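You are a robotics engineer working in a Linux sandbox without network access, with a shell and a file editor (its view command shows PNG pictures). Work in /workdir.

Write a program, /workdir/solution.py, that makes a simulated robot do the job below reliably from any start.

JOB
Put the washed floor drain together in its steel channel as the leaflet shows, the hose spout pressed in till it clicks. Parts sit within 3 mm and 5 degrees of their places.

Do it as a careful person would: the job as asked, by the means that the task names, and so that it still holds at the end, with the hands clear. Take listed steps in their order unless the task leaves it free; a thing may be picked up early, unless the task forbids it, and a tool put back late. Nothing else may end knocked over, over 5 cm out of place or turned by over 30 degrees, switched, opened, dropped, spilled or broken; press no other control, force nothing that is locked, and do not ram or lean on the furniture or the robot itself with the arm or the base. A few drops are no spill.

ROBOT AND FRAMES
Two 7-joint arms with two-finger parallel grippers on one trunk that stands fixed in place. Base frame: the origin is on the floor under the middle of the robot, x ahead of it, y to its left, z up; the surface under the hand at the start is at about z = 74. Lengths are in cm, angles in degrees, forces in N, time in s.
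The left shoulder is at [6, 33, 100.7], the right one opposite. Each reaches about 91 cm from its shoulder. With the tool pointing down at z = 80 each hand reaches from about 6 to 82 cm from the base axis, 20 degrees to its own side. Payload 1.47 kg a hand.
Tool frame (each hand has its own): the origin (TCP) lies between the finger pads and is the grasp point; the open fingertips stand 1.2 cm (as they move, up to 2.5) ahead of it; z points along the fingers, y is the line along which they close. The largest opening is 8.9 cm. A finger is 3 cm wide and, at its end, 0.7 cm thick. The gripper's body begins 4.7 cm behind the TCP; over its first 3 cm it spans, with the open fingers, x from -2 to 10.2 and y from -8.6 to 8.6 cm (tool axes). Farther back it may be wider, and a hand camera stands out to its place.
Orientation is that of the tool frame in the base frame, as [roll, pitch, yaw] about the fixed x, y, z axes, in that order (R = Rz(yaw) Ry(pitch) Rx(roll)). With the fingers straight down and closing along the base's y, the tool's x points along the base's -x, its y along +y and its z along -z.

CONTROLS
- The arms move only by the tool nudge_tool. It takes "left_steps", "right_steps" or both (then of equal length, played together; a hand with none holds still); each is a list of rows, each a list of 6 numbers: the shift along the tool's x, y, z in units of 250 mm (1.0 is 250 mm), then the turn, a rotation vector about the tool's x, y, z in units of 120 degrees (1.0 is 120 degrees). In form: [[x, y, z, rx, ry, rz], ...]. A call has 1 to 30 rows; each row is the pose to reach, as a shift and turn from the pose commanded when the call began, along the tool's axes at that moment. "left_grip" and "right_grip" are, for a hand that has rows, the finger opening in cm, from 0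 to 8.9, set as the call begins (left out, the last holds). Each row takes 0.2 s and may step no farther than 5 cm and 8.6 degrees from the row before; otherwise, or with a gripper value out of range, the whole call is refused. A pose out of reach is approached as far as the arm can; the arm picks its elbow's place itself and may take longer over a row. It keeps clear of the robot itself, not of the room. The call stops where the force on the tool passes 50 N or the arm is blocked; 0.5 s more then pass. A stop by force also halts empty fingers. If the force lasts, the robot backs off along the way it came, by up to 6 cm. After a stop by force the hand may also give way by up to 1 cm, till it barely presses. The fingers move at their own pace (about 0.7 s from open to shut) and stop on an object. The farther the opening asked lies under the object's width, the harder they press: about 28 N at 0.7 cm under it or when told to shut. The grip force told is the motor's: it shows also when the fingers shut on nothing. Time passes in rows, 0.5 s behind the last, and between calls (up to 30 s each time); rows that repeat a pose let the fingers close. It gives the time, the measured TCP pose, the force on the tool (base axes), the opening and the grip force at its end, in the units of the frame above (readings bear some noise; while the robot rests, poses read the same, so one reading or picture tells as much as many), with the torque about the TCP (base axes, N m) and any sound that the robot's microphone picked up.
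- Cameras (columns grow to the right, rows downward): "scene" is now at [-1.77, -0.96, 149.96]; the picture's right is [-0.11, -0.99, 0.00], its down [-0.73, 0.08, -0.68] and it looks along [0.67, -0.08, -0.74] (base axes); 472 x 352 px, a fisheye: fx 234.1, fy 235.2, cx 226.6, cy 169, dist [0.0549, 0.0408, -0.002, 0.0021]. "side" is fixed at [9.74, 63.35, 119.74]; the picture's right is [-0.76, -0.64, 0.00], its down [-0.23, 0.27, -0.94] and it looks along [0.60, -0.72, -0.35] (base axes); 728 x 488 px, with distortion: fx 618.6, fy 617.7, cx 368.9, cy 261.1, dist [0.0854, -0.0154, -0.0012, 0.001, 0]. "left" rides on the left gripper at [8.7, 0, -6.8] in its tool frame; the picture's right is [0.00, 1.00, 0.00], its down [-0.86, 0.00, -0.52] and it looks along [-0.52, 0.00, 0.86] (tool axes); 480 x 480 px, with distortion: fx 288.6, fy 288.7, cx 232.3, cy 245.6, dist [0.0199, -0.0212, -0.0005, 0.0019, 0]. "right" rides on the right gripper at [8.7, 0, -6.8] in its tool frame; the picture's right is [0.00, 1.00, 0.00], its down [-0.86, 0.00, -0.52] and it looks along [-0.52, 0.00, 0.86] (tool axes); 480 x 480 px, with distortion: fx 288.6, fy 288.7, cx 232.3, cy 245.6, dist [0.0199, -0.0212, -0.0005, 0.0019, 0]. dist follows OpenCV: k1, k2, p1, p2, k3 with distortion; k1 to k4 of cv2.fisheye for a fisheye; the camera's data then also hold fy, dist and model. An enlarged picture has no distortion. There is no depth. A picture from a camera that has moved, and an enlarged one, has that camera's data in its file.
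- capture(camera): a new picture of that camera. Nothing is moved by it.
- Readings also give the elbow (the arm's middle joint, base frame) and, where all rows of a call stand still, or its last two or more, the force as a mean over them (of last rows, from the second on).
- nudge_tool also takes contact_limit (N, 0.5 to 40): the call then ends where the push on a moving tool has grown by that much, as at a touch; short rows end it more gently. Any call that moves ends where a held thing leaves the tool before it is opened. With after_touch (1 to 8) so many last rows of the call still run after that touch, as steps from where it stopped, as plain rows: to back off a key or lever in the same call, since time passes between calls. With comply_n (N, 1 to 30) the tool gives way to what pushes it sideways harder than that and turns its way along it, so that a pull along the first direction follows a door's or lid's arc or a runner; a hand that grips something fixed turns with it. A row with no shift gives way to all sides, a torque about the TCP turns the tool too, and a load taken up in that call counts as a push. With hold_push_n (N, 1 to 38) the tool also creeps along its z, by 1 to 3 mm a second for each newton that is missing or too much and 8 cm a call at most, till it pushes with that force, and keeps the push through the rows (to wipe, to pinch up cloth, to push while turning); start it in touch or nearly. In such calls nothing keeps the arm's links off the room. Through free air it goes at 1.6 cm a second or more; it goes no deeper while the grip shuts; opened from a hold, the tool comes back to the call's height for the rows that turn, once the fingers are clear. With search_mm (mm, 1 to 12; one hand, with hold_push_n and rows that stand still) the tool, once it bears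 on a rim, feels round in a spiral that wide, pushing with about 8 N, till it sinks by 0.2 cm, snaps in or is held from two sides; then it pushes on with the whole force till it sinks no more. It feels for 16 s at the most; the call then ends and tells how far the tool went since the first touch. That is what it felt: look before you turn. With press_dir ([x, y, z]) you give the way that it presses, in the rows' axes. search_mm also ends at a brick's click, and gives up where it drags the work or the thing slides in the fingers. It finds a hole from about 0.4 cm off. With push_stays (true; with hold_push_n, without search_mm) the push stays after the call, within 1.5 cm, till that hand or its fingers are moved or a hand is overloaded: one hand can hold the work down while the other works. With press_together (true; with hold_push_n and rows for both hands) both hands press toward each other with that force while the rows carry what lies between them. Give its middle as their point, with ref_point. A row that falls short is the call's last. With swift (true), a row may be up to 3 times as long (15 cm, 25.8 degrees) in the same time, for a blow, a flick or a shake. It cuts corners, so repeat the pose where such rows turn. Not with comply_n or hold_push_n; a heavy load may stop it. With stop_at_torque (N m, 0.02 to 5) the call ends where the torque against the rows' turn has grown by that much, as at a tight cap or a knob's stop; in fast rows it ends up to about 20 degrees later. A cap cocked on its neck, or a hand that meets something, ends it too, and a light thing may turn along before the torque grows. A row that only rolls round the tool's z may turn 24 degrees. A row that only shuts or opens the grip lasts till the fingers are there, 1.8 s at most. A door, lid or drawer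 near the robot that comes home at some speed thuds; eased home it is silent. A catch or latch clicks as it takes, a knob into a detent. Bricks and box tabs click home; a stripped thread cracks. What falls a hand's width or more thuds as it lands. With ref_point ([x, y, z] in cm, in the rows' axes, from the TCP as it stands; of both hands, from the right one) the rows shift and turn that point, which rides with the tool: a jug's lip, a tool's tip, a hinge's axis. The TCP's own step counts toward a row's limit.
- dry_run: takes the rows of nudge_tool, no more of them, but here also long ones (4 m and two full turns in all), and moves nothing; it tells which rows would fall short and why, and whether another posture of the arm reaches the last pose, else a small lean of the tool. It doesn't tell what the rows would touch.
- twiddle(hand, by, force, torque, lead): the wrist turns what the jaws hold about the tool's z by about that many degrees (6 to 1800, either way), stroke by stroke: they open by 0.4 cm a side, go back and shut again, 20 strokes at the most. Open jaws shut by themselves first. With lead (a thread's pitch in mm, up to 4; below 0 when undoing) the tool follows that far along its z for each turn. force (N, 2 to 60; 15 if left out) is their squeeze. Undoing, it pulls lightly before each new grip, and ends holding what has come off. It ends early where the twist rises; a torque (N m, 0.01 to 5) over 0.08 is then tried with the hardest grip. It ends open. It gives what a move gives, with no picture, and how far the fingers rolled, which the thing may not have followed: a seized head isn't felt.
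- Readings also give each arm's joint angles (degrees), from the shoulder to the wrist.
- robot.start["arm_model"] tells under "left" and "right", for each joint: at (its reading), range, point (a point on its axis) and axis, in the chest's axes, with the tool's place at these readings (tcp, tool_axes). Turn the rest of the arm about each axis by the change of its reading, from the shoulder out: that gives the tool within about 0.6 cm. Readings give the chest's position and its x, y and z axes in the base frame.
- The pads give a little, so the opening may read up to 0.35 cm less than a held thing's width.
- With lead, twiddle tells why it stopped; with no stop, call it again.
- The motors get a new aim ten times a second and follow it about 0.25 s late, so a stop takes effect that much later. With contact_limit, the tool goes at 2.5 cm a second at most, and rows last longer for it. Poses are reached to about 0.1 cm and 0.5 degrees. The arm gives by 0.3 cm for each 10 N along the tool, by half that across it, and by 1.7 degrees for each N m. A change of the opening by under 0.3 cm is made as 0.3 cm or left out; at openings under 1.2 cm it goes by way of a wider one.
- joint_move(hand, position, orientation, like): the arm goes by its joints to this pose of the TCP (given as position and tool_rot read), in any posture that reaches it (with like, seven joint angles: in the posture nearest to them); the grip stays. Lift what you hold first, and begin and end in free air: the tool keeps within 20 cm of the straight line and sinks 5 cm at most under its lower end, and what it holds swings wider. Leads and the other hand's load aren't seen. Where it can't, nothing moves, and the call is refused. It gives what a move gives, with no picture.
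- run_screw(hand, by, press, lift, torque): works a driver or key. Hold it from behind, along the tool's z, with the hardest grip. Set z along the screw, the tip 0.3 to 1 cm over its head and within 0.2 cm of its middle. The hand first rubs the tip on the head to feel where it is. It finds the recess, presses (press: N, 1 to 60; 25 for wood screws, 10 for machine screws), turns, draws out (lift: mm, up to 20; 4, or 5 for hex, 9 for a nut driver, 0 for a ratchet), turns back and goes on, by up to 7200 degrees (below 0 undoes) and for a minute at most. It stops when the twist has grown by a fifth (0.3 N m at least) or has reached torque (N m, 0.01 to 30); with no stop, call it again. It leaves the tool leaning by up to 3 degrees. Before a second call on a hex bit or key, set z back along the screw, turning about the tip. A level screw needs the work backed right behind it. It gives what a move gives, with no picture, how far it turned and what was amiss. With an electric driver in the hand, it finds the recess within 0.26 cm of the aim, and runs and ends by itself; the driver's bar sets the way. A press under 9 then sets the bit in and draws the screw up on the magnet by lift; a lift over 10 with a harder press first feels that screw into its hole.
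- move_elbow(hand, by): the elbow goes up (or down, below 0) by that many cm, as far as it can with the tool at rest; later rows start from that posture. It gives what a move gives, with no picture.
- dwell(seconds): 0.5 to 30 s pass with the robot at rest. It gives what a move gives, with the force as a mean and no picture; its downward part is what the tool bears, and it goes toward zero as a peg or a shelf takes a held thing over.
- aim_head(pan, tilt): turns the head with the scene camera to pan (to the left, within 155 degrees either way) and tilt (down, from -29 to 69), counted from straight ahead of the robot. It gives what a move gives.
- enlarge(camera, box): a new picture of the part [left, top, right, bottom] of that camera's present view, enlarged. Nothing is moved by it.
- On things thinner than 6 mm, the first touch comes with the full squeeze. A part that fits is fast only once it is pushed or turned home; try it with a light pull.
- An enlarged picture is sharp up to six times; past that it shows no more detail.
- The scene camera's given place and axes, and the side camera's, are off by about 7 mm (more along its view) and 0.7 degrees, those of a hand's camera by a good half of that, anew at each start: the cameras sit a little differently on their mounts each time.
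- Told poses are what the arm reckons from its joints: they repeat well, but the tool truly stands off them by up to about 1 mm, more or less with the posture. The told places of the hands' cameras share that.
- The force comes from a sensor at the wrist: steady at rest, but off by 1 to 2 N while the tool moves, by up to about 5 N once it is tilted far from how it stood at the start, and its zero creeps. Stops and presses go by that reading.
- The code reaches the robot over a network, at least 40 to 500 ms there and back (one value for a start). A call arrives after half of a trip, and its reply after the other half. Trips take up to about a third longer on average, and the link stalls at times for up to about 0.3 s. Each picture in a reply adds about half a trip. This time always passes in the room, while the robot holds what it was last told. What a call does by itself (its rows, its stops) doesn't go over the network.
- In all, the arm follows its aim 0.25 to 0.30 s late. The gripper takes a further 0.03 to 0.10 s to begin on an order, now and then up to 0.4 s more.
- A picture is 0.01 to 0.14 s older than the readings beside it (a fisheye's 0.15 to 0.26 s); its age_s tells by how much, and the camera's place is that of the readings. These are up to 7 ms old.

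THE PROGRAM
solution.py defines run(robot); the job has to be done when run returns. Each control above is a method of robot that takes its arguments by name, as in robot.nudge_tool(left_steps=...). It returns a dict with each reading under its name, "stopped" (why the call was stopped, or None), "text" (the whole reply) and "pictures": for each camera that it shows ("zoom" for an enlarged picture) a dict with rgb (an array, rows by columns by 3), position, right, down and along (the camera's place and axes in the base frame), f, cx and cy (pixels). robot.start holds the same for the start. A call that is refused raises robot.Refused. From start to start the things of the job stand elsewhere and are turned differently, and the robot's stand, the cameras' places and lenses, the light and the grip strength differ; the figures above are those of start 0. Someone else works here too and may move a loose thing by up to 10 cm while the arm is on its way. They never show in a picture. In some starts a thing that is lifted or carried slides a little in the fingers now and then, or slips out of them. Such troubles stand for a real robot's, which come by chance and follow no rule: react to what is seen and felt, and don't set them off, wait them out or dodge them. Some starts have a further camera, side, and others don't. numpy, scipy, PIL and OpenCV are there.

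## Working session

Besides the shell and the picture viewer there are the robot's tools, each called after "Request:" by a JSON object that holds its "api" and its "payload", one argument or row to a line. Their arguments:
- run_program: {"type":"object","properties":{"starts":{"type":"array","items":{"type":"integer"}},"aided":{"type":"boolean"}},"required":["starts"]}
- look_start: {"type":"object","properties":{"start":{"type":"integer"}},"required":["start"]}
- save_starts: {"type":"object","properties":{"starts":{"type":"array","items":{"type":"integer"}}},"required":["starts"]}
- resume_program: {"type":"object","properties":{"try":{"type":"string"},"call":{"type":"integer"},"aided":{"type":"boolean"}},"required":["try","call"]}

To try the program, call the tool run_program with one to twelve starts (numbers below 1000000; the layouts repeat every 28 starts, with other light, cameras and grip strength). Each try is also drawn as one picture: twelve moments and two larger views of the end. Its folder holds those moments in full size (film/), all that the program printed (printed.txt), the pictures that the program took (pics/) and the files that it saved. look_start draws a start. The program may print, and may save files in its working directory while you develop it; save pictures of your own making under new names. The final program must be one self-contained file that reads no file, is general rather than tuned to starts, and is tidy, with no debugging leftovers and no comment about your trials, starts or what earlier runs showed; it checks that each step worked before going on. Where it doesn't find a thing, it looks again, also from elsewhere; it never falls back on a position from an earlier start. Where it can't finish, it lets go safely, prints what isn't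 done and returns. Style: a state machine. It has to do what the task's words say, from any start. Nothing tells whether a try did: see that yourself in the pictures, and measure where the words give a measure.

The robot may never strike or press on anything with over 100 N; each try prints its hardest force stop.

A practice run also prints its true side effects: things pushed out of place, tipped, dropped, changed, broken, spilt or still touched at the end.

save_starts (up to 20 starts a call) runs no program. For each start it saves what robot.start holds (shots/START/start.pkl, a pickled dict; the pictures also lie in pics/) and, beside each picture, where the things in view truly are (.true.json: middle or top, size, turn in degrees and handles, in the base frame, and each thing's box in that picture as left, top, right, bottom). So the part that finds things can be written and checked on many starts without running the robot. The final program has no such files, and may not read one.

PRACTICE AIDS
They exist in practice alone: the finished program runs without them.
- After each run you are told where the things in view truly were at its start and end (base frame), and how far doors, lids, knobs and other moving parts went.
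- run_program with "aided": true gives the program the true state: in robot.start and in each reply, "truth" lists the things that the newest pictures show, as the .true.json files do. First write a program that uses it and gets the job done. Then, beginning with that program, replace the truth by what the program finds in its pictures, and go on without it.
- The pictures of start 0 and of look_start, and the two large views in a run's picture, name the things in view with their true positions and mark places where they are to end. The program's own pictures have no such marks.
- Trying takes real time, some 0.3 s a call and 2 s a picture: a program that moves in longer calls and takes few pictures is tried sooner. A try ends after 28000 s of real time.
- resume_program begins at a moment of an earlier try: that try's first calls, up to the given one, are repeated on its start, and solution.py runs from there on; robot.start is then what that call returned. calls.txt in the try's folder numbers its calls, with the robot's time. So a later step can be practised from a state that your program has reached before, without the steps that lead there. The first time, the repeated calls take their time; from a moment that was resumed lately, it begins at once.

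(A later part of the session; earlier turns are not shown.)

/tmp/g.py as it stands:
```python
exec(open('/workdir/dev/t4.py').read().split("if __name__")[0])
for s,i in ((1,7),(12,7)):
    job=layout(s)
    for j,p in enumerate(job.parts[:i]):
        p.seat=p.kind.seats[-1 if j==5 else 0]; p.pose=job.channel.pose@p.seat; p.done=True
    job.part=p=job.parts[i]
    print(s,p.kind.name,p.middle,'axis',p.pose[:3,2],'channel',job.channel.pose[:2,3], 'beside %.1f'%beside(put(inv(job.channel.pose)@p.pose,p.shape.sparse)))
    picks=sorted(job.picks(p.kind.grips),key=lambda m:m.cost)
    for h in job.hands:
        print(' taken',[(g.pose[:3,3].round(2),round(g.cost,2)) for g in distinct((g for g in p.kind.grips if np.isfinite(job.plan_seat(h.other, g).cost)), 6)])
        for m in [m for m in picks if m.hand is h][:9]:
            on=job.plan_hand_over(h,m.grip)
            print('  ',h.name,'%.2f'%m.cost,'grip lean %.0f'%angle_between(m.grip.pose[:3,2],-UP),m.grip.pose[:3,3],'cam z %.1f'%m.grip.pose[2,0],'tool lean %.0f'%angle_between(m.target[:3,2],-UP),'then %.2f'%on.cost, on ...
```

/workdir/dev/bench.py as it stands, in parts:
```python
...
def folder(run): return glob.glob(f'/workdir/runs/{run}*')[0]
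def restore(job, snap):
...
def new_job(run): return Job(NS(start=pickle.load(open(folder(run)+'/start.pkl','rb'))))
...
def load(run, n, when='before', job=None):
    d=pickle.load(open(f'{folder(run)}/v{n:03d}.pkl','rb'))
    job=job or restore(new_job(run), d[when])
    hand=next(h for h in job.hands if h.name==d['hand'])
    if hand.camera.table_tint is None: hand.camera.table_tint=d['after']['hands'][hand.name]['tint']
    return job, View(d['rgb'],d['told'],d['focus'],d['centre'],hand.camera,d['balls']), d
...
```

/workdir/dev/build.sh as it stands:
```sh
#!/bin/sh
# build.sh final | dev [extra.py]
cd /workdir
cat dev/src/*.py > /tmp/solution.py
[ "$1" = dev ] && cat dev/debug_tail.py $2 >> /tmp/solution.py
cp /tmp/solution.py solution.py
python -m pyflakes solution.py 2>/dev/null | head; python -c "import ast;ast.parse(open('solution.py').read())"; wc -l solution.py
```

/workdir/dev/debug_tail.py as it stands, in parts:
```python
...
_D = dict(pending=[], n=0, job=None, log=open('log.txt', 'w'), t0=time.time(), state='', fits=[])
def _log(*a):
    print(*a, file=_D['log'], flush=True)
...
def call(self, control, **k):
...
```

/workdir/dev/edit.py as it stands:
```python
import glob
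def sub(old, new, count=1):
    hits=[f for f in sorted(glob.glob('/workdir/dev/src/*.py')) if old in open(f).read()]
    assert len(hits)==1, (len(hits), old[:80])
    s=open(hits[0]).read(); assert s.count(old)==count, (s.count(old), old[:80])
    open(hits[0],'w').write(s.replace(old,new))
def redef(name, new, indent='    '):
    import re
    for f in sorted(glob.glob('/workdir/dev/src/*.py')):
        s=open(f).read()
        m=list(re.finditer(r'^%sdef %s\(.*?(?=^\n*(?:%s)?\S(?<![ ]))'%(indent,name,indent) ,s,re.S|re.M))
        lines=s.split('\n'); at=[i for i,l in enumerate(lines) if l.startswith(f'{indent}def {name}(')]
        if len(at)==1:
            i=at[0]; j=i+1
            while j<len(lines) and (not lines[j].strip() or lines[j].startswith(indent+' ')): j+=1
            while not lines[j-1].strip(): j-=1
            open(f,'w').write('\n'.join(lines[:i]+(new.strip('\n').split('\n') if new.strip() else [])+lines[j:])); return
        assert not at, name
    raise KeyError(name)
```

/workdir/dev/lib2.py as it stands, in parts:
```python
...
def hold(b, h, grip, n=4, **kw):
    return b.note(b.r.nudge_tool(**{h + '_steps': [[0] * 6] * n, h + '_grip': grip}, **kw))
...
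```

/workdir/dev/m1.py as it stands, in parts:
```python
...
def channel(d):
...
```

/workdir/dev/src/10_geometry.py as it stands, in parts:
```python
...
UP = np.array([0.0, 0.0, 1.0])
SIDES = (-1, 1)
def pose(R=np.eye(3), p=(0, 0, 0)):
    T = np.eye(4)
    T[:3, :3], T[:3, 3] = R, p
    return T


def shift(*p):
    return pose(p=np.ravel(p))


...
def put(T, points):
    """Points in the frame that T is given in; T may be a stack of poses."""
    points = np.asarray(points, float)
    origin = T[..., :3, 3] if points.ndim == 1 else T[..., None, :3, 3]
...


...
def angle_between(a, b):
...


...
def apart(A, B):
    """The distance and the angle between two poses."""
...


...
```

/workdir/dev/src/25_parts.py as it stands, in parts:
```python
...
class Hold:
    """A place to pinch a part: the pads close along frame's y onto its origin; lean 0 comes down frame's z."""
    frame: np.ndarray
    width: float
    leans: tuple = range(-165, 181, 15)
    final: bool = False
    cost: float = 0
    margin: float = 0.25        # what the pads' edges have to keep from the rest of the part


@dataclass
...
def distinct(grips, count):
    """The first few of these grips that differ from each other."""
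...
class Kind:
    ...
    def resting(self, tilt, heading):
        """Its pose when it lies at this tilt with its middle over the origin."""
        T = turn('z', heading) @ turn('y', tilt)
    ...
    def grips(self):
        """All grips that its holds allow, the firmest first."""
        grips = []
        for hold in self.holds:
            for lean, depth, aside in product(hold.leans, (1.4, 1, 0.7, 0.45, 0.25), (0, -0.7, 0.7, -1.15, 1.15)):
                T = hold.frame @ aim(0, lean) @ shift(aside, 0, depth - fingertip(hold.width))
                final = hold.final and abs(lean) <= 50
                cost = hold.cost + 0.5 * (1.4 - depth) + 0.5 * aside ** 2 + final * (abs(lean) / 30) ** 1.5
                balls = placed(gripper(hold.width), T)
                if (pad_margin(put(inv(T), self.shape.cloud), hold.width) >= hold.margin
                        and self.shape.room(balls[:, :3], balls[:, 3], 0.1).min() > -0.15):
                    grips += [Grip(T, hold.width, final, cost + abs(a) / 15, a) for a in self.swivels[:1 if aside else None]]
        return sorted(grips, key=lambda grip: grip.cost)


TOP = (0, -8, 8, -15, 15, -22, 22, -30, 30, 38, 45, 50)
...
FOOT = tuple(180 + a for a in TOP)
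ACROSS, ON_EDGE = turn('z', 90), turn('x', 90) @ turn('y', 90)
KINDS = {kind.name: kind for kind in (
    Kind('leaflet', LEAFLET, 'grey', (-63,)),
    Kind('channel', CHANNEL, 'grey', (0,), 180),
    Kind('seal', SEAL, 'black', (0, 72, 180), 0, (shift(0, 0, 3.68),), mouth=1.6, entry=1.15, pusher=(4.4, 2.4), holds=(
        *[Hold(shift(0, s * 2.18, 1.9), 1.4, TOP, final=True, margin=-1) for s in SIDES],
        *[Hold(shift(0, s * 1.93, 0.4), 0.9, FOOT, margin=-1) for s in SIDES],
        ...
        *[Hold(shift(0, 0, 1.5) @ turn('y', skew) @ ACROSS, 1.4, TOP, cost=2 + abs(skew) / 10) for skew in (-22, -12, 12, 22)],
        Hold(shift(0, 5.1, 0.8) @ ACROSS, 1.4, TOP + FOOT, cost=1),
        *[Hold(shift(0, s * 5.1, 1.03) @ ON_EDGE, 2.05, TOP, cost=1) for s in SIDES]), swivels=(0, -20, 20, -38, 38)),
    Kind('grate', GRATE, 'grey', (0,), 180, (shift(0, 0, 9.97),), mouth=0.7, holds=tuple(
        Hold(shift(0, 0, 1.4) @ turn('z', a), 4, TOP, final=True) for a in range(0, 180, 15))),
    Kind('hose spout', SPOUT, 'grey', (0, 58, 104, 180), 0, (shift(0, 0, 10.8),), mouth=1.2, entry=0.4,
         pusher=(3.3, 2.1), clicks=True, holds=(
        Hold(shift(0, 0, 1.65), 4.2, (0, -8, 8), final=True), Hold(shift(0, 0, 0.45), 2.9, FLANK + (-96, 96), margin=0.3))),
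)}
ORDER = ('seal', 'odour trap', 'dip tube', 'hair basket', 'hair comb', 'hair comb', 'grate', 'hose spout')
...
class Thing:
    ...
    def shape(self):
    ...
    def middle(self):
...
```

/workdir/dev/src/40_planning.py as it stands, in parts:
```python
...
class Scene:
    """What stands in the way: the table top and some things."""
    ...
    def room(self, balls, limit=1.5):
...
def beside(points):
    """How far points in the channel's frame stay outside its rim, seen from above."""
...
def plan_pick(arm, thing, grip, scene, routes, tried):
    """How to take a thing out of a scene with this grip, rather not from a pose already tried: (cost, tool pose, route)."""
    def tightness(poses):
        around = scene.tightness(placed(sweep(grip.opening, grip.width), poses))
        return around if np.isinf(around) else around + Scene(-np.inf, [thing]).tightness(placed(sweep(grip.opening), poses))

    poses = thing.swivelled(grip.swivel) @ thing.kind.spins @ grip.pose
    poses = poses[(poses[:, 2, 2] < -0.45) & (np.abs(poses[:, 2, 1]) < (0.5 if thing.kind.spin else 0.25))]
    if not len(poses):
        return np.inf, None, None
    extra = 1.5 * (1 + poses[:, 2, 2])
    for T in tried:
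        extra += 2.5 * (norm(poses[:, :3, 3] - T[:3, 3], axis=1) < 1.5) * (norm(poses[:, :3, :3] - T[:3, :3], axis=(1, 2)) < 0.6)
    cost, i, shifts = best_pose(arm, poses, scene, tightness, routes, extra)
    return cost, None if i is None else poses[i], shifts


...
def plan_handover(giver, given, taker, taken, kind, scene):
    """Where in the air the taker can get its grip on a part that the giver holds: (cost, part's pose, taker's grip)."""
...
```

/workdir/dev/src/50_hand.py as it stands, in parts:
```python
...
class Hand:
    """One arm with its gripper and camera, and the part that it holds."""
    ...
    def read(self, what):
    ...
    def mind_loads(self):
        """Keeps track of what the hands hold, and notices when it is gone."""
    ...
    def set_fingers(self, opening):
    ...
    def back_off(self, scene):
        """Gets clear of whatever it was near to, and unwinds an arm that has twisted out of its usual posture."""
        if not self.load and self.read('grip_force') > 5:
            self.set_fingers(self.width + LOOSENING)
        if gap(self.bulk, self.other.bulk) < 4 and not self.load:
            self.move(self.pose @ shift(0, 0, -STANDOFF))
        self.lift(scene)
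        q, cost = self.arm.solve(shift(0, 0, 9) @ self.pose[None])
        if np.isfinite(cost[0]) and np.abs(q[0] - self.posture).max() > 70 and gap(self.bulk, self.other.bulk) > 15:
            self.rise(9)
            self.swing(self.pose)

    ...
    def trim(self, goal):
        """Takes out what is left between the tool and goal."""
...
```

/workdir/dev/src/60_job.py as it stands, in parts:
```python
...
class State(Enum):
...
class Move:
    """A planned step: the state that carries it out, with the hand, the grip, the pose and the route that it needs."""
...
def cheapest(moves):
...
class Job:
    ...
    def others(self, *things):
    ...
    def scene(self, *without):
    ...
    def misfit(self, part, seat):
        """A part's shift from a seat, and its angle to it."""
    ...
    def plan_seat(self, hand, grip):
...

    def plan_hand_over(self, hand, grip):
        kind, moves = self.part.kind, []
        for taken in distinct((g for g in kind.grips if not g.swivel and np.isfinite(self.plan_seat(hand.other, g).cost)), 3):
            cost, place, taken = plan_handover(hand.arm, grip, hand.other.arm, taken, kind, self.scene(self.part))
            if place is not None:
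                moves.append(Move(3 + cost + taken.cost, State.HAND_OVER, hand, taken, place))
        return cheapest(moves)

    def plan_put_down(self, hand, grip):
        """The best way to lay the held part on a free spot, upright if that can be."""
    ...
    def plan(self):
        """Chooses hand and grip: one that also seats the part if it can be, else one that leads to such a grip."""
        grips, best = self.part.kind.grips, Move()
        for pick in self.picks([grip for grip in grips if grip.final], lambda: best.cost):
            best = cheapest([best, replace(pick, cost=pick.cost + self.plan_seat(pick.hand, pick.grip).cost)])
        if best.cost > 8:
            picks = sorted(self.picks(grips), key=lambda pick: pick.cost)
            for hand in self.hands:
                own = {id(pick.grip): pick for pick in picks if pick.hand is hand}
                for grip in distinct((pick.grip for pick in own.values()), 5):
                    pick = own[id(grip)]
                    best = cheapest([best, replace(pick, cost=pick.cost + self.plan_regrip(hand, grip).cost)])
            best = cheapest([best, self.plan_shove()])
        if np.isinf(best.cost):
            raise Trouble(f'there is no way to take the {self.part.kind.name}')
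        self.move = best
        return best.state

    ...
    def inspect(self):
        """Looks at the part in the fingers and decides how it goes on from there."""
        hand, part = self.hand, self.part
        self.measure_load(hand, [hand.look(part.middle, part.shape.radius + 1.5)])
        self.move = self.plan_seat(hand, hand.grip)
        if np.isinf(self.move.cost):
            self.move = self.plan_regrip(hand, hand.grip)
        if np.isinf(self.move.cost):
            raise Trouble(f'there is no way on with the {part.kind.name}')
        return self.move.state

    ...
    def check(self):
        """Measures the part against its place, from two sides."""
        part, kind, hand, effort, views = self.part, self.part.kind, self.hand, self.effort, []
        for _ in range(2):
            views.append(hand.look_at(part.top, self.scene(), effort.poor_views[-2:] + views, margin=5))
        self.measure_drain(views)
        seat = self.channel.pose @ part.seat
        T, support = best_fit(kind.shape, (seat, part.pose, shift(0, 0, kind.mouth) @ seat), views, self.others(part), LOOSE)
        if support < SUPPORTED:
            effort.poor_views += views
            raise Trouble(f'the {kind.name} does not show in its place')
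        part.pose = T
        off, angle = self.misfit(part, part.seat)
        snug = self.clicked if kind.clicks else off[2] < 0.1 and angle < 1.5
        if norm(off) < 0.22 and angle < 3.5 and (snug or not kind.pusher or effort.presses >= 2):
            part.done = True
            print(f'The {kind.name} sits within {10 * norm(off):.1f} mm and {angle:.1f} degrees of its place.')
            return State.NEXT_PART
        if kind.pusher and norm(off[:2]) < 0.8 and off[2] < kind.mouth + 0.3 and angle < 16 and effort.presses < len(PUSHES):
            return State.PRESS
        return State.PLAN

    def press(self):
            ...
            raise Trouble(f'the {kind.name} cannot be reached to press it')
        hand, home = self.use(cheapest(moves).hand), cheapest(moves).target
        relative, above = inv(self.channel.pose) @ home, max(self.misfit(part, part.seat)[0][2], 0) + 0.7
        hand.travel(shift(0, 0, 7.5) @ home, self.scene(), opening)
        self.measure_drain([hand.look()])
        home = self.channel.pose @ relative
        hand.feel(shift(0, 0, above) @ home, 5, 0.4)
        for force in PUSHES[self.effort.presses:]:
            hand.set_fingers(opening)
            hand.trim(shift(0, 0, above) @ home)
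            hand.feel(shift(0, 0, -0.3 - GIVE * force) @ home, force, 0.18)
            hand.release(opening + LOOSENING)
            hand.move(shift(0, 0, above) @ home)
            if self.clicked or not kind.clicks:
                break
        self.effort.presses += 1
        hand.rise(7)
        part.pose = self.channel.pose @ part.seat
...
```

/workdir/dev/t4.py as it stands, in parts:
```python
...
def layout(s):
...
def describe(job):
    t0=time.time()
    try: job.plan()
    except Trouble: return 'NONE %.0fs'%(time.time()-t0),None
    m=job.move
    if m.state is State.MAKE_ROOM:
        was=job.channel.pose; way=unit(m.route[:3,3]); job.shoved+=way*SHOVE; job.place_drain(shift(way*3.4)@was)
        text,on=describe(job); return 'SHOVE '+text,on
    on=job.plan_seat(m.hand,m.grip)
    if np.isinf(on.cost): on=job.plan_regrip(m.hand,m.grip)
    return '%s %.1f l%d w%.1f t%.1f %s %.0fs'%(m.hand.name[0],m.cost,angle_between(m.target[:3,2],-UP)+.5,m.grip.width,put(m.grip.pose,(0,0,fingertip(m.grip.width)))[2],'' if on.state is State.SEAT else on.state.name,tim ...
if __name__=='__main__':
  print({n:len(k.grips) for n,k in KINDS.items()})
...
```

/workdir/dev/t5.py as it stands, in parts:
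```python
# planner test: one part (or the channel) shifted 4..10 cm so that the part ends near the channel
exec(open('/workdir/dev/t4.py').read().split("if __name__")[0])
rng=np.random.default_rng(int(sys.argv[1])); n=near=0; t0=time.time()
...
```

```bash
cd /workdir && python - <<'EOF'
exec(open('/workdir/dev/edit.py').read())
sub("""    margin: float = 0.25        # what the pads' edges have to keep from the rest of the part
""", """    margin: float = 0.25        # what the pads' edges have to keep from the rest of the part
    depths: tuple = (1.4, 1, 0.7, 0.45, 0.25)
""")
sub("product(hold.leans, (1.4, 1, 0.7, 0.45, 0.25), (0,", "product(hold.leans, hold.depths, (0,")
sub("Hold(shift(0, 0, 1.65), 4.2, (0, -8, 8), final=True), Hold(", "Hold(shift(0, 0, 1.65), 4.2, TOP[:5], final=True, depths=(0.3,)),\n        Hold(")
sub("cost)), 3):\n            cost, place, taken", "cost)), 4):\n            cost, place, taken")
EOF
python /tmp/g.py | cut -c1-170
```

```text
1 hose spout [ 47.6  -31.5   75.81] axis [ 0.96  0.15 -0.24] channel [51.3 -1.6] beside 17.6
 taken [(array([0.  , 0.  , 3.72]), 0.55), (array([0.54, 0.  , 3.65]), 0.9), (array([-0.54,  0.  ,  3.65]), 0.9)]
   left 3.42 grip lean 150 [-0.02  0.   -1.88] cam z 0.5 tool lean 46 then 4.84 [-0.   -0.    3.72] [ 72.  74.   0.  43. -51.  66. 104.]
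   left 3.48 grip lean 150 [-0.12  0.   -2.05] cam z 0.5 tool lean 46 then 4.84 [-0.   -0.    3.72] [ 72.  73.   0.  44. -51.  66. 105.]
   left 3.95 grip lean 165 [ 0.1   0.   -1.88] cam z 0.3 tool lean 61 then 5.03 [-0.    0.    3.72] [ 75.  79.   0.  39. -66.  72. 113.]
 taken [(array([0.  , 0.  , 3.72]), 0.55), (array([0.54, 0.  , 3.65]), 0.9), (array([-0.54,  0.  ,  3.65]), 0.9)]
   right 0.81 grip lean 90 [-1.07  0.   -0.7 ] cam z 1.0 tool lean 14 then 5.64 [0.   0.   3.72] [  2.  13.   0. 134.  -2.  47.  -5.]
   right 1.00 grip lean 90 [-1.47  0.   -0.7 ] cam z 1.0 tool lean 14 then 5.62 [0.   0.   3.72] [  2.  13.   0. 133.  -2.  48.  -5.]
   right 1.15 grip lean 90 [-1.77  0.   -0.7 ] cam z 1.0 tool lean 14 then 5.64 [0.   0.   3.72] [  2.  13.   0. 133.  -2.  48.  -5.]
   right 1.27 grip lean 90 [-2.02  0.   -0.7 ] cam z 1.0 tool lean 14 then 5.62 [0.   0.   3.72] [  2.  12.   0. 133.  -2.  49.  -5.]
   right 1.32 grip lean 96 [-1.64  0.   -0.88] cam z 1.0 tool lean 8 then 4.73 [ 0.   -0.    3.72] [  2.   9.   0. 139.  -2.  40.  -6.]
   right 1.36 grip lean 90 [-2.22  0.   -0.7 ] cam z 1.0 tool lean 14 then 5.61 [0.   0.   3.72] [  2.  12.   0. 133.  -2.  49.  -5.]
   right 1.44 grip lean 96 [-1.89  0.   -0.91] cam z 1.0 tool lean 8 then 4.68 [ 0.   -0.    3.72] [  2.   9.   0. 139.  -2.  40.  -6.]
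   right 1.53 grip lean 96 [-2.09  0.   -0.93] cam z 1.0 tool lean 8 then 4.55 [-0.14  0.52  3.65] [  2.   8.   0. 139.  -2.  40.  -6.]
   right 1.98 grip lean 105 [-1.66  0.   -1.18] cam z 1.0 tool lean 1 then 4.41 [ 0.   -0.    3.72] [  1.   4.   0. 148.   0.  27.  -8.]
12 hose spout [ 68.5  -37.6   75.81] axis [-0.97 -0.07 -0.24] channel [62.5 -4.7] beside 17.6
 taken [(array([0.  , 0.  , 3.72]), 0.55), (array([0.54, 0.  , 3.65]), 0.9), (array([-0.54,  0.  ,  3.65]), 0.9)]
 taken [(array([0.  , 0.  , 3.72]), 0.55), (array([0.54, 0.  , 3.65]), 0.9), (array([-0.54,  0.  ,  3.65]), 0.9)]
   right 0.84 grip lean 90 [ 1.07  0.   -0.7 ] cam z -1.0 tool lean 14 then 5.01 [-0.    0.    3.72] [ -4.  41.  -0.  95.   4.  30. -11.]
   right 1.03 grip lean 96 [ 1.64  0.   -0.88] cam z -1.0 tool lean 8 then 4.28 [0.14 0.52 3.65] [-4. 44. -0. 87.  2. 41. -9.]
   right 1.03 grip lean 90 [ 1.47  0.   -0.7 ] cam z -1.0 tool lean 14 then 4.92 [0.14 0.52 3.65] [ -4.  41.  -0.  95.   4.  30. -11.]
   right 1.14 grip lean 105 [ 1.66  0.   -1.18] cam z -1.0 tool lean 1 then 4.11 [-0.    0.    3.72] [-4. 51. -0. 72. -0. 58. -8.]
   right 1.15 grip lean 96 [ 1.89  0.   -0.91] cam z -1.0 tool lean 8 then 4.30 [0.14 0.52 3.65] [-4. 43. -0. 88.  2. 41. -9.]
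   right 1.17 grip lean 90 [ 1.77  0.   -0.7 ] cam z -1.0 tool lean 14 then 4.87 [0.14 0.52 3.65] [ -4.  40.  -0.  96.   4.  30. -11.]
   right 1.24 grip lean 105 [ 1.85  0.   -1.24] cam z -1.0 tool lean 1 then 4.11 [-0.    0.    3.72] [-4. 50. -0. 72. -0. 58. -8.]
   right 1.25 grip lean 96 [ 2.09  0.   -0.93] cam z -1.0 tool lean 8 then 4.28 [0.14 0.52 3.65] [-4. 43. -0. 88.  2. 41. -9.]
   right 1.29 grip lean 90 [ 2.02  0.   -0.7 ] cam z -1.0 tool lean 14 then 4.92 [0.14 0.52 3.65] [ -4.  40.  -0.  96.   4.  31. -11.]
```

```bash
cd /workdir && python - <<'EOF'
exec(open('/workdir/dev/edit.py').read())
sub("""            hand.set_fingers(opening)
            hand.trim(shift(0, 0, above) @ home)""", """            if hand.asked != opening:
                hand.set_fingers(opening)
            hand.trim(shift(0, 0, above) @ home)""")
EOF
awk '/^PRESS hose/{f=1} f' runs/018_start5/log.txt | cut -c1-110,200-330 | head -24; cat > /tmp/g.py <<'EOF'
exec(open('/workdir/dev/bench.py').read())
import os
for run in ('018_start1','018_start2','018_start4','018_start5','015_start0','015_start3'):
    line=run+' '
    for f in sorted(glob.glob(folder(run)+'/s*_next_part.pkl')):
        job=restore(new_job(run),pickle.load(open(f,'rb')))
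        if job.part and job.part.done:
            off,a=job.misfit(job.part,job.part.seat); line+=' %s %s'%(job.part.kind.name[-4:],(off*10).round(1))
    print(line,'table %.2f'%job.table)
EOF
python /tmp/g.py
```

```text
PRESS hose spout real 912 call 450
  c451 nudge l n12 t951 [49.49 11.18 96.97] F [-0.1  0.1  0.1] w 3.36 0.0 q [ 27   3   0 112   0  64   4] 
    v140 0.69  | hannel e[0.01 0.01 0.14] tilt 0/0 |  spout e[ 0.    0.03 -0.12] tilt 0/0
  c453 nudge l n18 L5 t956 [49.48 11.21 90.12] F [-0.1 -0.4  0.3] w 3.36 0.1 q [ 26   8   0 119   0  54   4] 
  c454 nudge l n15 L24 t959 [49.59 11.29 89.34] F [-0.4  0.3  2.9] w 3.43 0.1 q [ 26   8   0 120   0  51   4]   heard: snap
  c455 nudge l n2 t960 [49.42 11.2  90.08] F [ 0.3 -0.3  0. ] w 3.24 0.0 q [ 26   7   0 119   0  53   5] 
  c456 nudge l n5 t962 [49.42 11.22 97.04] F [ 0.2 -0.2 -0.2] w 3.29 0.1 q [ 26   3   1 113   0  64   5] 
CHECK hose spout real 926 call 456
  c457 nudge l n4 t965 [ 42.76  13.09 101.57] F [ 0.5 -0.1  0. ] w 3.29 0.1 q [ 27 -22   3 135  -3  53  16] 
    v141   | hannel e[0.01 0.01 0.14] tilt 0/0 |  spout e[-0.09  0.01  0.06] tilt 0/0
  c459 nudge l n13 t970 [ 49.5   18.3  101.61] F [ 0.2 -0.3 -0.3] w 3.29 0.0 q [ 32  -7 -20 118  14  66 -82] 
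    v142 0.60 0.38  | hannel e[0.03 0.04 0.12] tilt 0/0 |  spout e[-0.04  0.05 -0.18] tilt 0/0
PRESS hose spout real 935 call 460
  c461 nudge l n12 t975 [49.5  11.34 96.87] F [ 0.1 -0.1 -0.2] w 3.29 0.1 q [ 36   3 -10 113   1  64   4] 
    v143 0.67  | hannel e[0.07 0.   0.14] tilt 0/0 |  spout e[-0.04  0.05 -0.18] tilt 0/0
  c463 nudge l n17 L5 t980 [49.56 11.23 90.09] F [ 0.2 -0.1  0.2] w 3.24 0.1 q [ 36   8  -9 119   2  54   4] 
  c464 nudge l n19 L33 t984 [49.66 11.1  89.41] F [-1.6  1.   5. ] w 2.88 0.2 q [ 35   8  -9 120   1  52   4]  
  c465 nudge l n2 t985 [49.47 11.3  89.9 ] F [ 0.  -0.1  0. ] w 3.29 0.1 q [ 35   8  -9 120   1  53   3] 
  c466 nudge l n5 t987 [49.47 11.34 96.91] F [ 0.1 -0.3  0.2] w 3.29 0.0 q [ 35   3  -9 113   0  64   4] 
CHECK hose spout real 951 call 466
  c467 nudge l n4 t990 [ 42.86  13.11 101.62] F [ 0.2 -0.4  0.3] w 3.29 0.0 q [ 35 -22  -4 135  -7  53  19] 
    v144   | hannel e[0.07 0.   0.14] tilt 0/0 |  spout e[-0.03  0.    0.06] tilt 0/0
  c469 nudge l n13 t995 [ 45.98   5.26 101.6 ] F [ 0.  -0.4  0.2] w 3.29 0.1 q [ 31   4  10 105 -16  75 106] 
    v145 0.68 0.43  | hannel e[0.11 0.02 0.17] tilt 0/0 |  spout e[ 0.03  0.03 -0.11] tilt 0/0
018_start1  seal [-0.6  0.  -0.1] trap [-0.2  0.3  0.1] tube [-0.2  0.4  0. ] sket [-0.9  0.2  0.2] comb [ 0.  -0.6  0.2] comb [ 0.1 -0.8  0.6] rate [-0.6 -0.6  1.4] pout [ 0.1 -0.  -1.8] table 74.03
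018_start2  seal [ 0.5 -0.1  0.3] trap [ 0.5 -0.1  0.5] tube [ 1.  -0.2  0.7] sket [0.9 0.3 0.6] comb [ 0.4  0.7 -0.3] comb [-0.4  0.6  0.5] rate [ 0.9 -0.5  0.7] pout [ 0.3 -0.1 -0.7] table 74.00
018_start4  seal [-0.1 -0.7 -0.2] trap [ 0.3 -0.5  0.3] tube [ 0.7  0.4 -0.2] sket [ 0.2 -0.5  0.4] comb [-0.  -0.6  0.1] comb [0.3 0.6 0.3] rate [-0.5 -1.   1.9] table 73.91
018_start5  seal [-0.1 -0.6 -0.3] trap [ 0.2 -0.1  0.2] tube [ 0.2 -0.1  0.2] sket [-0.3 -0.9  0.5] comb [ 0.3 -0.6 -0.1] comb [-0.1 -0.4  0.2] rate [0.  0.2 1.8] pout [-0.  -0.2 -2.1] table 73.99
015_start0  seal [-0.2 -0.3 -0.3] trap [-0.2 -0.2  0.1] tube [ 0.5 -1.2  0. ] sket [-0.1 -0.9  0.2] comb [-0.1 -0.6  0.2] comb [-0.1 -0.6  0.6] rate [-0.5  0.3  0.3] pout [-0.1 -0.  -1.1] table 74.02
015_start3  seal [-0.2 -0.5 -0.2] trap [-0.2 -0.4  0.4] tube [ 0.1 -0.6  0.4] sket [-0.9 -0.7  0.5] comb [-0.1 -0.7  0.3] comb [-0.5 -0.7  0.1] rate [0.2 0.8 0.4] pout [ 0.1  0.2 -1. ] table 73.95
```

```bash
cd /workdir && python - <<'EOF'
exec(open('/workdir/dev/edit.py').read())
sub("(shift(0, 0, 9.97),)", "(shift(0, 0, 10.07),)")
sub("if norm(off) < 0.22 and", "if norm(off) < 0.26 and")
sub("self.read('grip_force') > 5", "self.read('grip_force') > 2.5")
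EOF
cat > dev/t6.py <<'EOF'
# planner test: the present part has fallen (table or channel floor), any resting tilt
exec(open('/workdir/dev/t4.py').read().split("if __name__")[0])
rng=np.random.default_rng(int(sys.argv[1])); t0=time.time()
cases=[(i,t,w) for i in map(int,sys.argv[3].split(',')) for t in KINDS[ORDER[i]].tilts for w in sys.argv[4].split(',')]
while time.time()-t0<float(sys.argv[2]):
  for i,tilt,where in cases:
    if time.time()-t0>float(sys.argv[2]): break
    while True:
        s=rng.integers(14); job=layout(s)
        if any(p.pose is None for p in job.parts): continue
        for j,p in enumerate(job.parts[:i]):
            p.seat=p.kind.seats[-1 if j==5 else 0]; p.pose=job.channel.pose@p.seat; p.done=True
        job.part=p=job.parts[i]; ok=False
        for _ in range(50):
            if where=='table':
                a=rng.uniform(.2,1); xy=a*p.middle[:2]+(1-a)*job.channel.pose[:2,3]+rng.normal(0,4,2); T=shift(*xy,74)@p.kind.resting(tilt,rng.uniform(0,360))
            else:
                T=job.channel.pose@shift(rng.choice([-1,1])*rng.uniform(6,12),rng.uniform(-4,4),7.47)@p.kind.resting(tilt,rng.uniform(0,360))
            pts=put(T,p.shape.sparse); pts=pts[pts[:,2]>pts[:,2].min()+.3]
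            if Scene(-np.inf,job.others(p)).room(np.c_[pts,np.zeros(len(pts))]).min()>.2 and (where!='table' or beside(put(inv(job.channel.pose),pts))>1): ok=True; break
        if ok: break
    p.pose=T; line='%2d %s %d %s %s out %.1f:'%(s,p.kind.name[-5:],tilt,where,(p.middle[:2] if where=='table' else put(inv(job.channel.pose),p.middle)[:2]).round(),beside(put(inv(job.channel.pose)@T,p.shape.sparse)))
    for _ in range(3):
        text,on=describe(job); line+=' '+text
        if not on or on.state is not State.PUT_DOWN: break
        p.pose=on.target; line+=' -> tilt %.0f;'%angle_between(p.pose[:3,2],UP)
    print(line,flush=True)
EOF
(timeout 570 python dev/t6.py 1 480 0,1,2,3,4,7 table > /tmp/a.txt 2>&1 & timeout 570 python dev/t6.py 2 480 0,1,2,3,4 channel > /tmp/b.txt 2>&1; wait); cat /tmp/a.txt /tmp/b.txt | sed 's/ t-*[0-9.]* / /g'
```

```text
 6 seal 0 table [46. 22.] out 1.2: r 0.8 l0 w1.4  6s
 7 seal 72 table [49. 11.] out 3.9: SHOVE NONE 3s
 5 seal 180 table [65. -6.] out 3.9: l 6.9 l8 w0.9 HAND_OVER 44s
 5  trap 0 table [61. 15.] out 3.3: l 0.4 l0 w5.4  2s
 5  trap 81 table [71. 14.] out 11.3: l 4.5 l6 w4.1 HAND_OVER 91s
 7  trap 180 table [69. 27.] out 6.0: l 4.9 l15 w4.1 HAND_OVER 76s
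10  tube 0 table [58. 33.] out 12.6: l 0.4 l0 w5.2  1s
11  tube 71 table [72. 15.] out 4.8: l 4.3 l11 w2.4 HAND_OVER 48s
11  tube 180 table [74. 24.] out 7.6: l 4.9 l15 w2.4 HAND_OVER 59s
11 asket 0 table [71.  2.] out 4.1: l 2.1 l8 w1.4  5s
 6 asket 90 table [71. 14.] out 3.8: l 3.2 l60 w5.4  2s
12 asket 156 table [64. 10.] out 5.2: l 4.8 l21 w5.4 HAND_OVER 89s
 0 asket 180 table [60. 11.] out 3.4: l 5.1 l15 w5.4 HAND_OVER 77s
11 seal 0 channel [-8.  3.] out -6.0: l 0.4 l0 w1.4  3s
 4 seal 72 channel [10. -2.] out -5.6: l 4.3 l34 w1.4  3s
 7 seal 180 channel [-10.   0.] out -5.9: r 6.7 l30 w0.9 HAND_OVER 47s
10  trap 0 channel [-10.  -1.] out -5.9: r 0.4 l0 w5.4  2s
13  trap 81 channel [10. -1.] out -5.9: r 4.4 l6 w4.1 HAND_OVER 118s
 4  trap 180 channel [-9.  3.] out -5.5: r 4.9 l30 w4.1 HAND_OVER 152s
13  tube 0 channel [-12.  -0.] out -5.8: r 0.4 l0 w5.2  1s
 9  tube 71 channel [11.  1.] out -6.0: l 2.6 l57 w5.2  3s
 9  tube 180 channel [-10.  -1.] out -5.9: l 4.7 l15 w2.4 HAND_OVER 109s
 6 asket 0 channel [-8. -2.] out -6.0: r 0.4 l0 w5.4  2s
 6 asket 90 channel [ 7. -0.] out -6.0: r 4.0 l60 w5.4  4s
11 asket 156 channel [9. 1.] out -5.9: l 5.1 l23 w5.4 HAND_OVER 93s
```

```bash
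cd /workdir && cat > /tmp/e.py <<'EOF'
exec(open('/workdir/dev/edit.py').read())
redef('plan_hand_over', '''
    def seating_grips(self, hand):
        """A few different grips with which this hand could seat the part."""
        return distinct((g for g in self.part.kind.grips if not g.swivel and np.isfinite(self.plan_seat(hand, g).cost)), 4)

    def plan_hand_over(self, hand, grip, takes):
        moves = []
        for taken in takes:
            cost, place, taken = plan_handover(hand.arm, grip, hand.other.arm, taken, self.part.kind, self.scene(self.part))
            if place is not None:
                moves.append(Move(3 + cost + taken.cost, State.HAND_OVER, hand, taken, place))
        return cheapest(moves)
''')
redef('plan_regrip', '''
    def plan_regrip(self, hand, grip, takes):
        """The best way to a new grip: one of those that the other hand takes, or any after laying the part down."""
        return cheapest([self.plan_hand_over(hand, grip, takes), self.plan_put_down(hand, grip)])
''')
sub("""                for grip in distinct((pick.grip for pick in own.values()), 5):
                    pick = own[id(grip)]
                    best = cheapest([best, replace(pick, cost=pick.cost + self.plan_regrip(hand, grip).cost)])
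""", """                takes = self.seating_grips(hand.other) if own else []
                for grip in distinct((pick.grip for pick in own.values()), 6):
                    pick = own[id(grip)]
                    if pick.cost + 3 < best.cost:
                        best = cheapest([best, replace(pick, cost=pick.cost + self.plan_regrip(hand, grip, takes).cost)])
""")
sub("self.move = self.plan_regrip(hand, hand.grip)", "self.move = self.plan_regrip(hand, hand.grip, self.seating_grips(hand.other))")
sub("(0.5 if thing.kind.spin else 0.25)", "(0.5 if thing.kind.spin else 0.35)")
s=open('/workdir/dev/t4.py').read()
s=s.replace("on=job.plan_regrip(m.hand,m.grip)","on=job.plan_regrip(m.hand,m.grip,job.seating_grips(m.hand.other))")
open('/workdir/dev/t4.py','w').write(s)
EOF
python /tmp/e.py; (timeout 575 python dev/t6.py 3 520 0,1,2,3,4,7 table > /tmp/a.txt 2>&1 & timeout 575 python dev/t6.py 4 520 4,5,0,1,2,3 channel > /tmp/b.txt 2>&1; wait); cat /tmp/a.txt /tmp/b.txt | sed 's/ t-*[0-9][0-9.]* / /g' | grep -v -E " 0 (table|channel) .*  [0-9]*s$"
```

```text
 1 seal 72 table [58.  7.] out 2.0: r 6.7 l23 w2.4 HAND_OVER 21s
 9 seal 180 table [61. 43.] out 9.9: l 6.3 l0 w0.9 HAND_OVER 15s
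13  trap 81 table [61.  7.] out 3.7: l 4.1 l17 w4.1 HAND_OVER 38s
 4  trap 180 table [54.  6.] out 1.9: r 4.9 l30 w4.1 HAND_OVER 98s
 9  tube 71 table [59. 35.] out 2.0: l 2.1 l57 w5.2  5s
 0  tube 180 table [66.  9.] out 5.9: l 4.8 l15 w2.4 HAND_OVER 58s
 1 asket 90 table [68.  9.] out 10.7: l 4.7 l30 w5.4 HAND_OVER 39s
 5 asket 156 table [64. 25.] out 9.9: l 4.8 l6 w5.4 HAND_OVER 35s
 0 asket 180 table [60. 26.] out 15.0: l 5.1 l15 w5.4 HAND_OVER 40s
 7  comb 90 table [ 51. -11.] out 3.0: r 5.3 l0 w2.0 HAND_OVER 8s
 2  comb 180 table [68. -2.] out 8.7: r 6.5 l15 w1.4 HAND_OVER 12s
 1 spout 58 table [ 49. -17.] out 5.5: l 1.8 l44 w4.2  1s
 5 spout 104 table [ 42. -28.] out 16.3: r 5.4 l16 w2.9 HAND_OVER 15s
 9 spout 180 table [46. -3.] out 2.7: l 5.9 l15 w2.9 HAND_OVER 30s
 2 seal 72 table [72. 14.] out 5.9: l 6.4 l18 w2.4 HAND_OVER 12s
 2 seal 180 table [70. 18.] out 3.5: l 7.0 l15 w0.9 HAND_OVER 17s
 2  trap 81 table [53. 28.] out 4.7: l 2.9 l60 w5.4  3s
12  trap 180 table [71.  7.] out 5.5: l 5.0 l30 w4.1 HAND_OVER 78s
 6  comb 90 channel [ 8. -0.] out -5.8: NONE 5s
 7  comb 180 channel [ 7. -3.] out -5.5: NONE 5s
 7  comb 90 channel [ 8. -1.] out -5.9: NONE 5s
12  comb 180 channel [7. 0.] out -5.9: r 6.8 l22 w1.4 HAND_OVER 10s
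 9 seal 72 channel [ 9. -1.] out -6.0: r 4.3 l34 w1.4  4s
11 seal 180 channel [-8.  2.] out -5.9: r 6.6 l22 w0.9 HAND_OVER 25s
 1  trap 81 channel [-7. -1.] out -6.0: r 3.4 l59 w5.4  9s
 3  trap 180 channel [7. 3.] out -6.0: r 4.9 l15 w4.1 HAND_OVER 91s
 8  tube 71 channel [10. -2.] out -5.3: r 2.8 l42 w5.2  7s
 0  tube 180 channel [10.  1.] out -5.9: r 4.7 l15 w2.4 HAND_OVER 73s
12 asket 90 channel [10. -3.] out -5.2: l 4.5 l21 w5.4 HAND_OVER 37s
 9 asket 156 channel [-6.  1.] out -6.0: l 4.7 l6 w5.4 HAND_OVER 46s
 6 asket 180 channel [7. 0.] out -6.0: l 5.1 l15 w5.4 HAND_OVER 50s
 7  comb 90 channel [-7.  0.] out -6.0: NONE 6s
 1  comb 180 channel [-7.  0.] out -6.0: r 8.0 l8 w1.4 HAND_OVER 11s
 4  comb 90 channel [ 8. -0.] out -5.9: NONE 7s
10  comb 180 channel [7. 2.] out -6.0: r 6.6 l22 w1.4 HAND_OVER 9s
 9 seal 72 channel [-10.  -1.] out -5.9: r 4.3 l42 w1.4  5s
 2 seal 180 channel [-6. -1.] out -6.0: l 6.4 l22 w0.9 HAND_OVER 29s
10  trap 81 channel [-7.  0.] out -6.0: l 3.6 l59 w5.4  7s
 9  trap 180 channel [10.  2.] out -6.0: l 4.9 l30 w4.1 HAND_OVER 83s
```

```bash
cd /workdir && cat > /tmp/e.py <<'EOF'
exec(open('/workdir/dev/edit.py').read())
redef('distinct', '''
def distinct(grips, count, usable=lambda grip: True):
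    """The first few usable grips that differ from each other."""
    chosen = []
    for grip in grips:
        if len(chosen) < count and all((apart(grip.pose, other.pose) > (1.2, 10)).any() for other in chosen) and usable(grip):
            chosen.append(grip)
    return chosen
''', indent='')
sub("distinct((g for g in self.part.kind.grips if not g.swivel and np.isfinite(self.plan_seat(hand, g).cost)), 4)",
    "distinct(self.part.kind.grips, 4, lambda grip: not grip.swivel and np.isfinite(self.plan_seat(hand, grip).cost))")
sub("""        Hold(shift(0, 5.1, 0.8) @ ACROSS, 1.4, TOP + FOOT, cost=1),
        *[Hold(shift(0, s * 5.1, 1.03) @ ON_EDGE, 2.05, TOP, cost=1) for s in SIDES]), swivels""",
"""        Hold(shift(0, 5.1, 0.8) @ ACROSS, 1.4, TOP + FOOT, cost=1),
        *[Hold(shift(0, y, 0.2) @ ACROSS, 1.4, FOOT, cost=2, depths=(1, 0.5)) for y in (0, 3.3)],
        *[Hold(shift(0, y, width / 2) @ ON_EDGE, width, TOP, cost=cost, depths=(1, 0.55, 0.25), margin=0.1)
          for y, width, cost in ((-5.1, 2.05, 1), (5.1, 2.05, 1), (-3.3, 1.95, 2), (3.3, 1.95, 2), (0, 2.25, 2))]), swivels""")
EOF
python /tmp/e.py; sed -i 's/rng.choice(\[-1,1\])\*rng.uniform(6,12)/rng.choice([-1,1])*rng.uniform(4,12)/' dev/t6.py; (timeout 400 python dev/t6.py 5 300 4,5 channel > /tmp/a.txt 2>&1 & timeout 400 python dev/t6.py 6 300 4,1,2 channel,table > /tmp/b.txt 2>&1; wait); cat /tmp/a.txt /tmp/b.txt | sed 's/ t-*[0-9][0-9.]* / /g' | grep -v -E " 0 (table|channel) .*  [0-9]*s$"
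```

```text
 4  comb 90 channel [-8. -0.] out -6.0: r 7.1 l8 w1.9 HAND_OVER 15s
 4  comb 180 channel [-6.  1.] out -5.9: l 6.7 l15 w1.4 HAND_OVER 20s
 9  comb 90 channel [ 8. -3.] out -4.2: NONE 7s
 5  comb 180 channel [ 9. -0.] out -6.0: l 8.2 l22 w1.4 HAND_OVER 16s
 2  comb 90 channel [ 7. -0.] out -5.9: r 7.6 l8 w1.9 HAND_OVER 12s
10  comb 180 channel [-8. -4.] out -3.8: l 10.1 l30 w1.4 HAND_OVER 10s
 2  comb 90 channel [ 6. -1.] out -6.0: r 5.3 l8 w2.0 HAND_OVER 12s
 8  comb 180 channel [ 6. -0.] out -5.9: r 8.6 l15 w1.4 HAND_OVER 12s
 3  comb 90 channel [ 8. -3.] out -6.0: r 5.7 l8 w2.0 HAND_OVER 11s
10  comb 180 channel [ 6. -2.] out -6.0: l 6.7 l22 w1.4 HAND_OVER 16s
 3  comb 0 channel [8. 3.] out -3.8: NONE 14s
 5  comb 90 channel [ 7. -3.] out -4.2: NONE 7s
 5  comb 180 channel [7. 0.] out -6.0: r 7.0 l15 w1.4 HAND_OVER 18s
 6  comb 90 channel [-7. -0.] out -6.0: r 7.7 l0 w1.9 HAND_OVER 14s
 5  comb 180 channel [7. 0.] out -6.0: r 6.9 l15 w1.4 HAND_OVER 17s
 5  comb 90 channel [ 9. -2.] out -4.8: r 8.2 l15 w1.9 HAND_OVER 8s
12  comb 180 channel [6. 1.] out -6.0: l 6.4 l22 w1.4 HAND_OVER 18s
10  comb 90 channel [-8.  0.] out -5.9: r 7.2 l0 w1.9 HAND_OVER 13s
 0  comb 180 channel [-9. -1.] out -5.9: r 8.3 l15 w1.4 HAND_OVER 16s
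13  comb 90 channel [ 8. -2.] out -5.8: r 6.2 l0 w2.0 HAND_OVER 12s
13  comb 90 channel [-5. -3.] out -5.9: l 5.3 l8 w2.0 HAND_OVER 12s
11  comb 90 table [44. -6.] out 4.5: r 5.3 l8 w2.0 HAND_OVER 9s
10  comb 180 channel [-6. -0.] out -5.9: l 8.4 l22 w1.4 HAND_OVER 17s
 1  comb 180 table [ 55. -26.] out 10.0: l 6.3 l22 w1.4 HAND_OVER 15s
12  trap 81 channel [-8. -0.] out -6.0: l 4.3 l24 w4.1 HAND_OVER 31s
12  trap 81 table [80. 10.] out 11.7: l 4.8 l28 w4.1 HAND_OVER 18s
13  trap 180 channel [ 6. -3.] out -5.5: r 4.9 l15 w4.1 HAND_OVER 79s
 2  trap 180 table [57. 26.] out 4.0: l 4.9 l30 w4.1 HAND_OVER 44s
11  tube 71 channel [6. 2.] out -6.0: l 2.3 l49 w5.2  5s
10  tube 71 table [59. 35.] out 14.9: l 2.0 l57 w5.2  4s
11  tube 180 channel [-6.  2.] out -6.0: l 4.7 l15 w2.4 HAND_OVER 69s
```

```bash
cd /workdir && cat > dev/drops.py <<'EOF'
# dev only: lets each part fall once at a random moment of its carry
MAX_TROUBLES, MAX_REAL = 22, 4200
_play = Hand.play
def play(self, poses, opening=None, **options):
    job = _D['job']
    rng = _D.setdefault('rng', np.random.default_rng(SEED + int(abs(job.link.robot.start['left_position'][0]) * 100)))
    if self.load and opening is None:
        i = job.parts.index(self.load)
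        left = _D.setdefault('drops', {}).setdefault(i, (rng.integers(14, 34) if i < 7 else rng.integers(14, 75)) if i in WHICH else 1e9)
        if left < len(poses) and 'contact_limit' not in options:
            _D['drops'][i] = 1e9
            if left > 0: _play(self, poses[:left])
            _log('  DROP', self.load.kind.name, put(inv(job.channel.pose), self.load.middle))
            for w, n in ((min(self.width + 2, 8.9), 4), (self.asked, 4)):
                self.link.call('nudge_tool', **{self.name + '_steps': [[0] * 6] * n, self.name + '_grip': float(w)})
            self.mind_loads()
            return _play(self, poses[max(left, 0):])
        _D['drops'][i] -= len(poses)
    return _play(self, poses, opening, **options)
Hand.play = play
SEED, WHICH = 0, range(8)
EOF
dev/build.sh dev dev/drops.py
```

```text
2002 solution.py
```

Request:
{"api": "run_program", "payload": {
  "starts": [6,7],
  "aided": true
}}

```text
start 6: the program ran to its end; ended at 1199 s after 564 calls; force stops 0; side effects: fd seal is still touched; picture: runs/021_start6/film.png
truly, at the start (base frame, cm): drain channel middle [49.1, 11.7, 79.3], turned -5.0 degrees; drain seal middle [46.7, 26.8, 75.2], turned -129.0 degrees; odour trap middle [74.8, 47.6, 76.7], turned 14.0 degrees; dip tube middle [47.7, 42.3, 76.4], turned 73.0 degrees; hair basket middle [74.9, 16.4, 75.4], turned 48.0 degrees; hair comb middle [45.3, -6.4, 75.1], turned 140.0 degrees; hair comb middle [72.8, 0.5, 75.1], turned -176.0 degrees; drain grate middle [77.5, -16.5, 75.0], turned 9.0 degrees; hose spout middle [63.3, -29.5, 75.8], turned 126.0 degrees
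truly, at the end (base frame, cm): drain channel middle [49.0, 11.7, 79.3], turned -5.0 degrees; drain seal middle [30.5, -47.8, 105.4], turned -158.0 degrees; odour trap middle [74.8, 47.6, 76.7], turned 14.0 degrees; dip tube middle [47.7, 42.3, 76.4], turned 73.0 degrees; hair basket middle [74.9, 16.4, 75.4], turned 48.0 degrees; hair comb middle [45.3, -6.4, 75.1], turned 140.0 degrees; hair comb middle [72.8, 0.5, 75.1], turned -176.0 degrees; drain grate middle [77.5, -16.5, 75.0], turned 9.0 degrees; hose spout middle [63.3, -29.5, 75.8], turned 126.0 degrees
SEAT: the seal has slipped out of the fingers
Not done: seal, odour trap, dip tube, hair basket, hair comb, hair comb, grate, hose spout
real 1306 s, calls 564, pictures 142

start 7: the program ran to its end; ended at 1971 s after 815 calls; force stops 0; side effects: none; picture: runs/021_start7/film.png
truly, at the start (base frame, cm): drain channel middle [61.7, 3.8, 79.3], turned -91.0 degrees; drain seal middle [48.9, 9.4, 75.2], turned 105.0 degrees; odour trap middle [73.2, 30.1, 76.7], turned -139.0 degrees; dip tube middle [64.2, 45.8, 76.4], turned 146.0 degrees; hair basket middle [74.3, 20.7, 75.4], turned 82.0 degrees; hair comb middle [53.3, -17.1, 75.1], turned 94.0 degrees; hair comb middle [45.3, -4.6, 75.1], turned -164.0 degrees; drain grate middle [82.9, -29.5, 75.0], turned -86.0 degrees; hose spout middle [56.3, -26.9, 75.8], turned 108.0 degrees
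truly, at the end (base frame, cm): drain channel middle [61.7, 3.8, 79.3], turned -91.0 degrees; drain seal middle [61.7, 3.8, 78.9], turned 67.0 degrees; odour trap middle [61.7, 3.8, 78.3], turned -150.0 degrees; dip tube middle [61.6, 3.8, 79.4], turned 133.0 degrees; hair basket middle [61.6, 3.9, 82.4], turned 91.0 degrees; hair comb middle [61.6, -5.0, 82.6], turned 89.0 degrees; hair comb middle [61.9, 12.6, 82.6], turned 89.0 degrees; drain grate middle [61.7, 3.8, 85.0], turned -91.0 degrees; hose spout middle [61.7, 3.8, 87.7], turned -47.0 degrees
The seal sits within 0.7 mm and 0.4 degrees of its place.
The odour trap sits within 1.1 mm and 0.3 degrees of its place.
SEAT: the dip tube has slipped out of the fingers
The dip tube sits within 1.1 mm and 0.3 degrees of its place.
The hair basket sits within 0.8 mm and 0.3 degrees of its place.
The hair comb sits within 1.0 mm and 0.1 degrees of its place.
SEAT: the hair comb has slipped out of the fingers
The hair comb sits within 0.8 mm and 0.4 degrees of its place.
SEAT: the grate has slipped out of the fingers
The grate sits within 0.8 mm and 0.2 degrees of its place.
PICK: the hose spout has slipped out of the fingers
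HAND_OVER: the hose spout has slipped out of the fingers
HAND_OVER: the hose spout has slipped out of the fingers
PICK: the hose spout has slipped out of the fingers
HAND_OVER: the hose spout has slipped out of the fingers
The hose spout sits within 1.3 mm and 0.6 degrees of its place.
The drain is put together.
real 1863 s, calls 815, pictures 228
```

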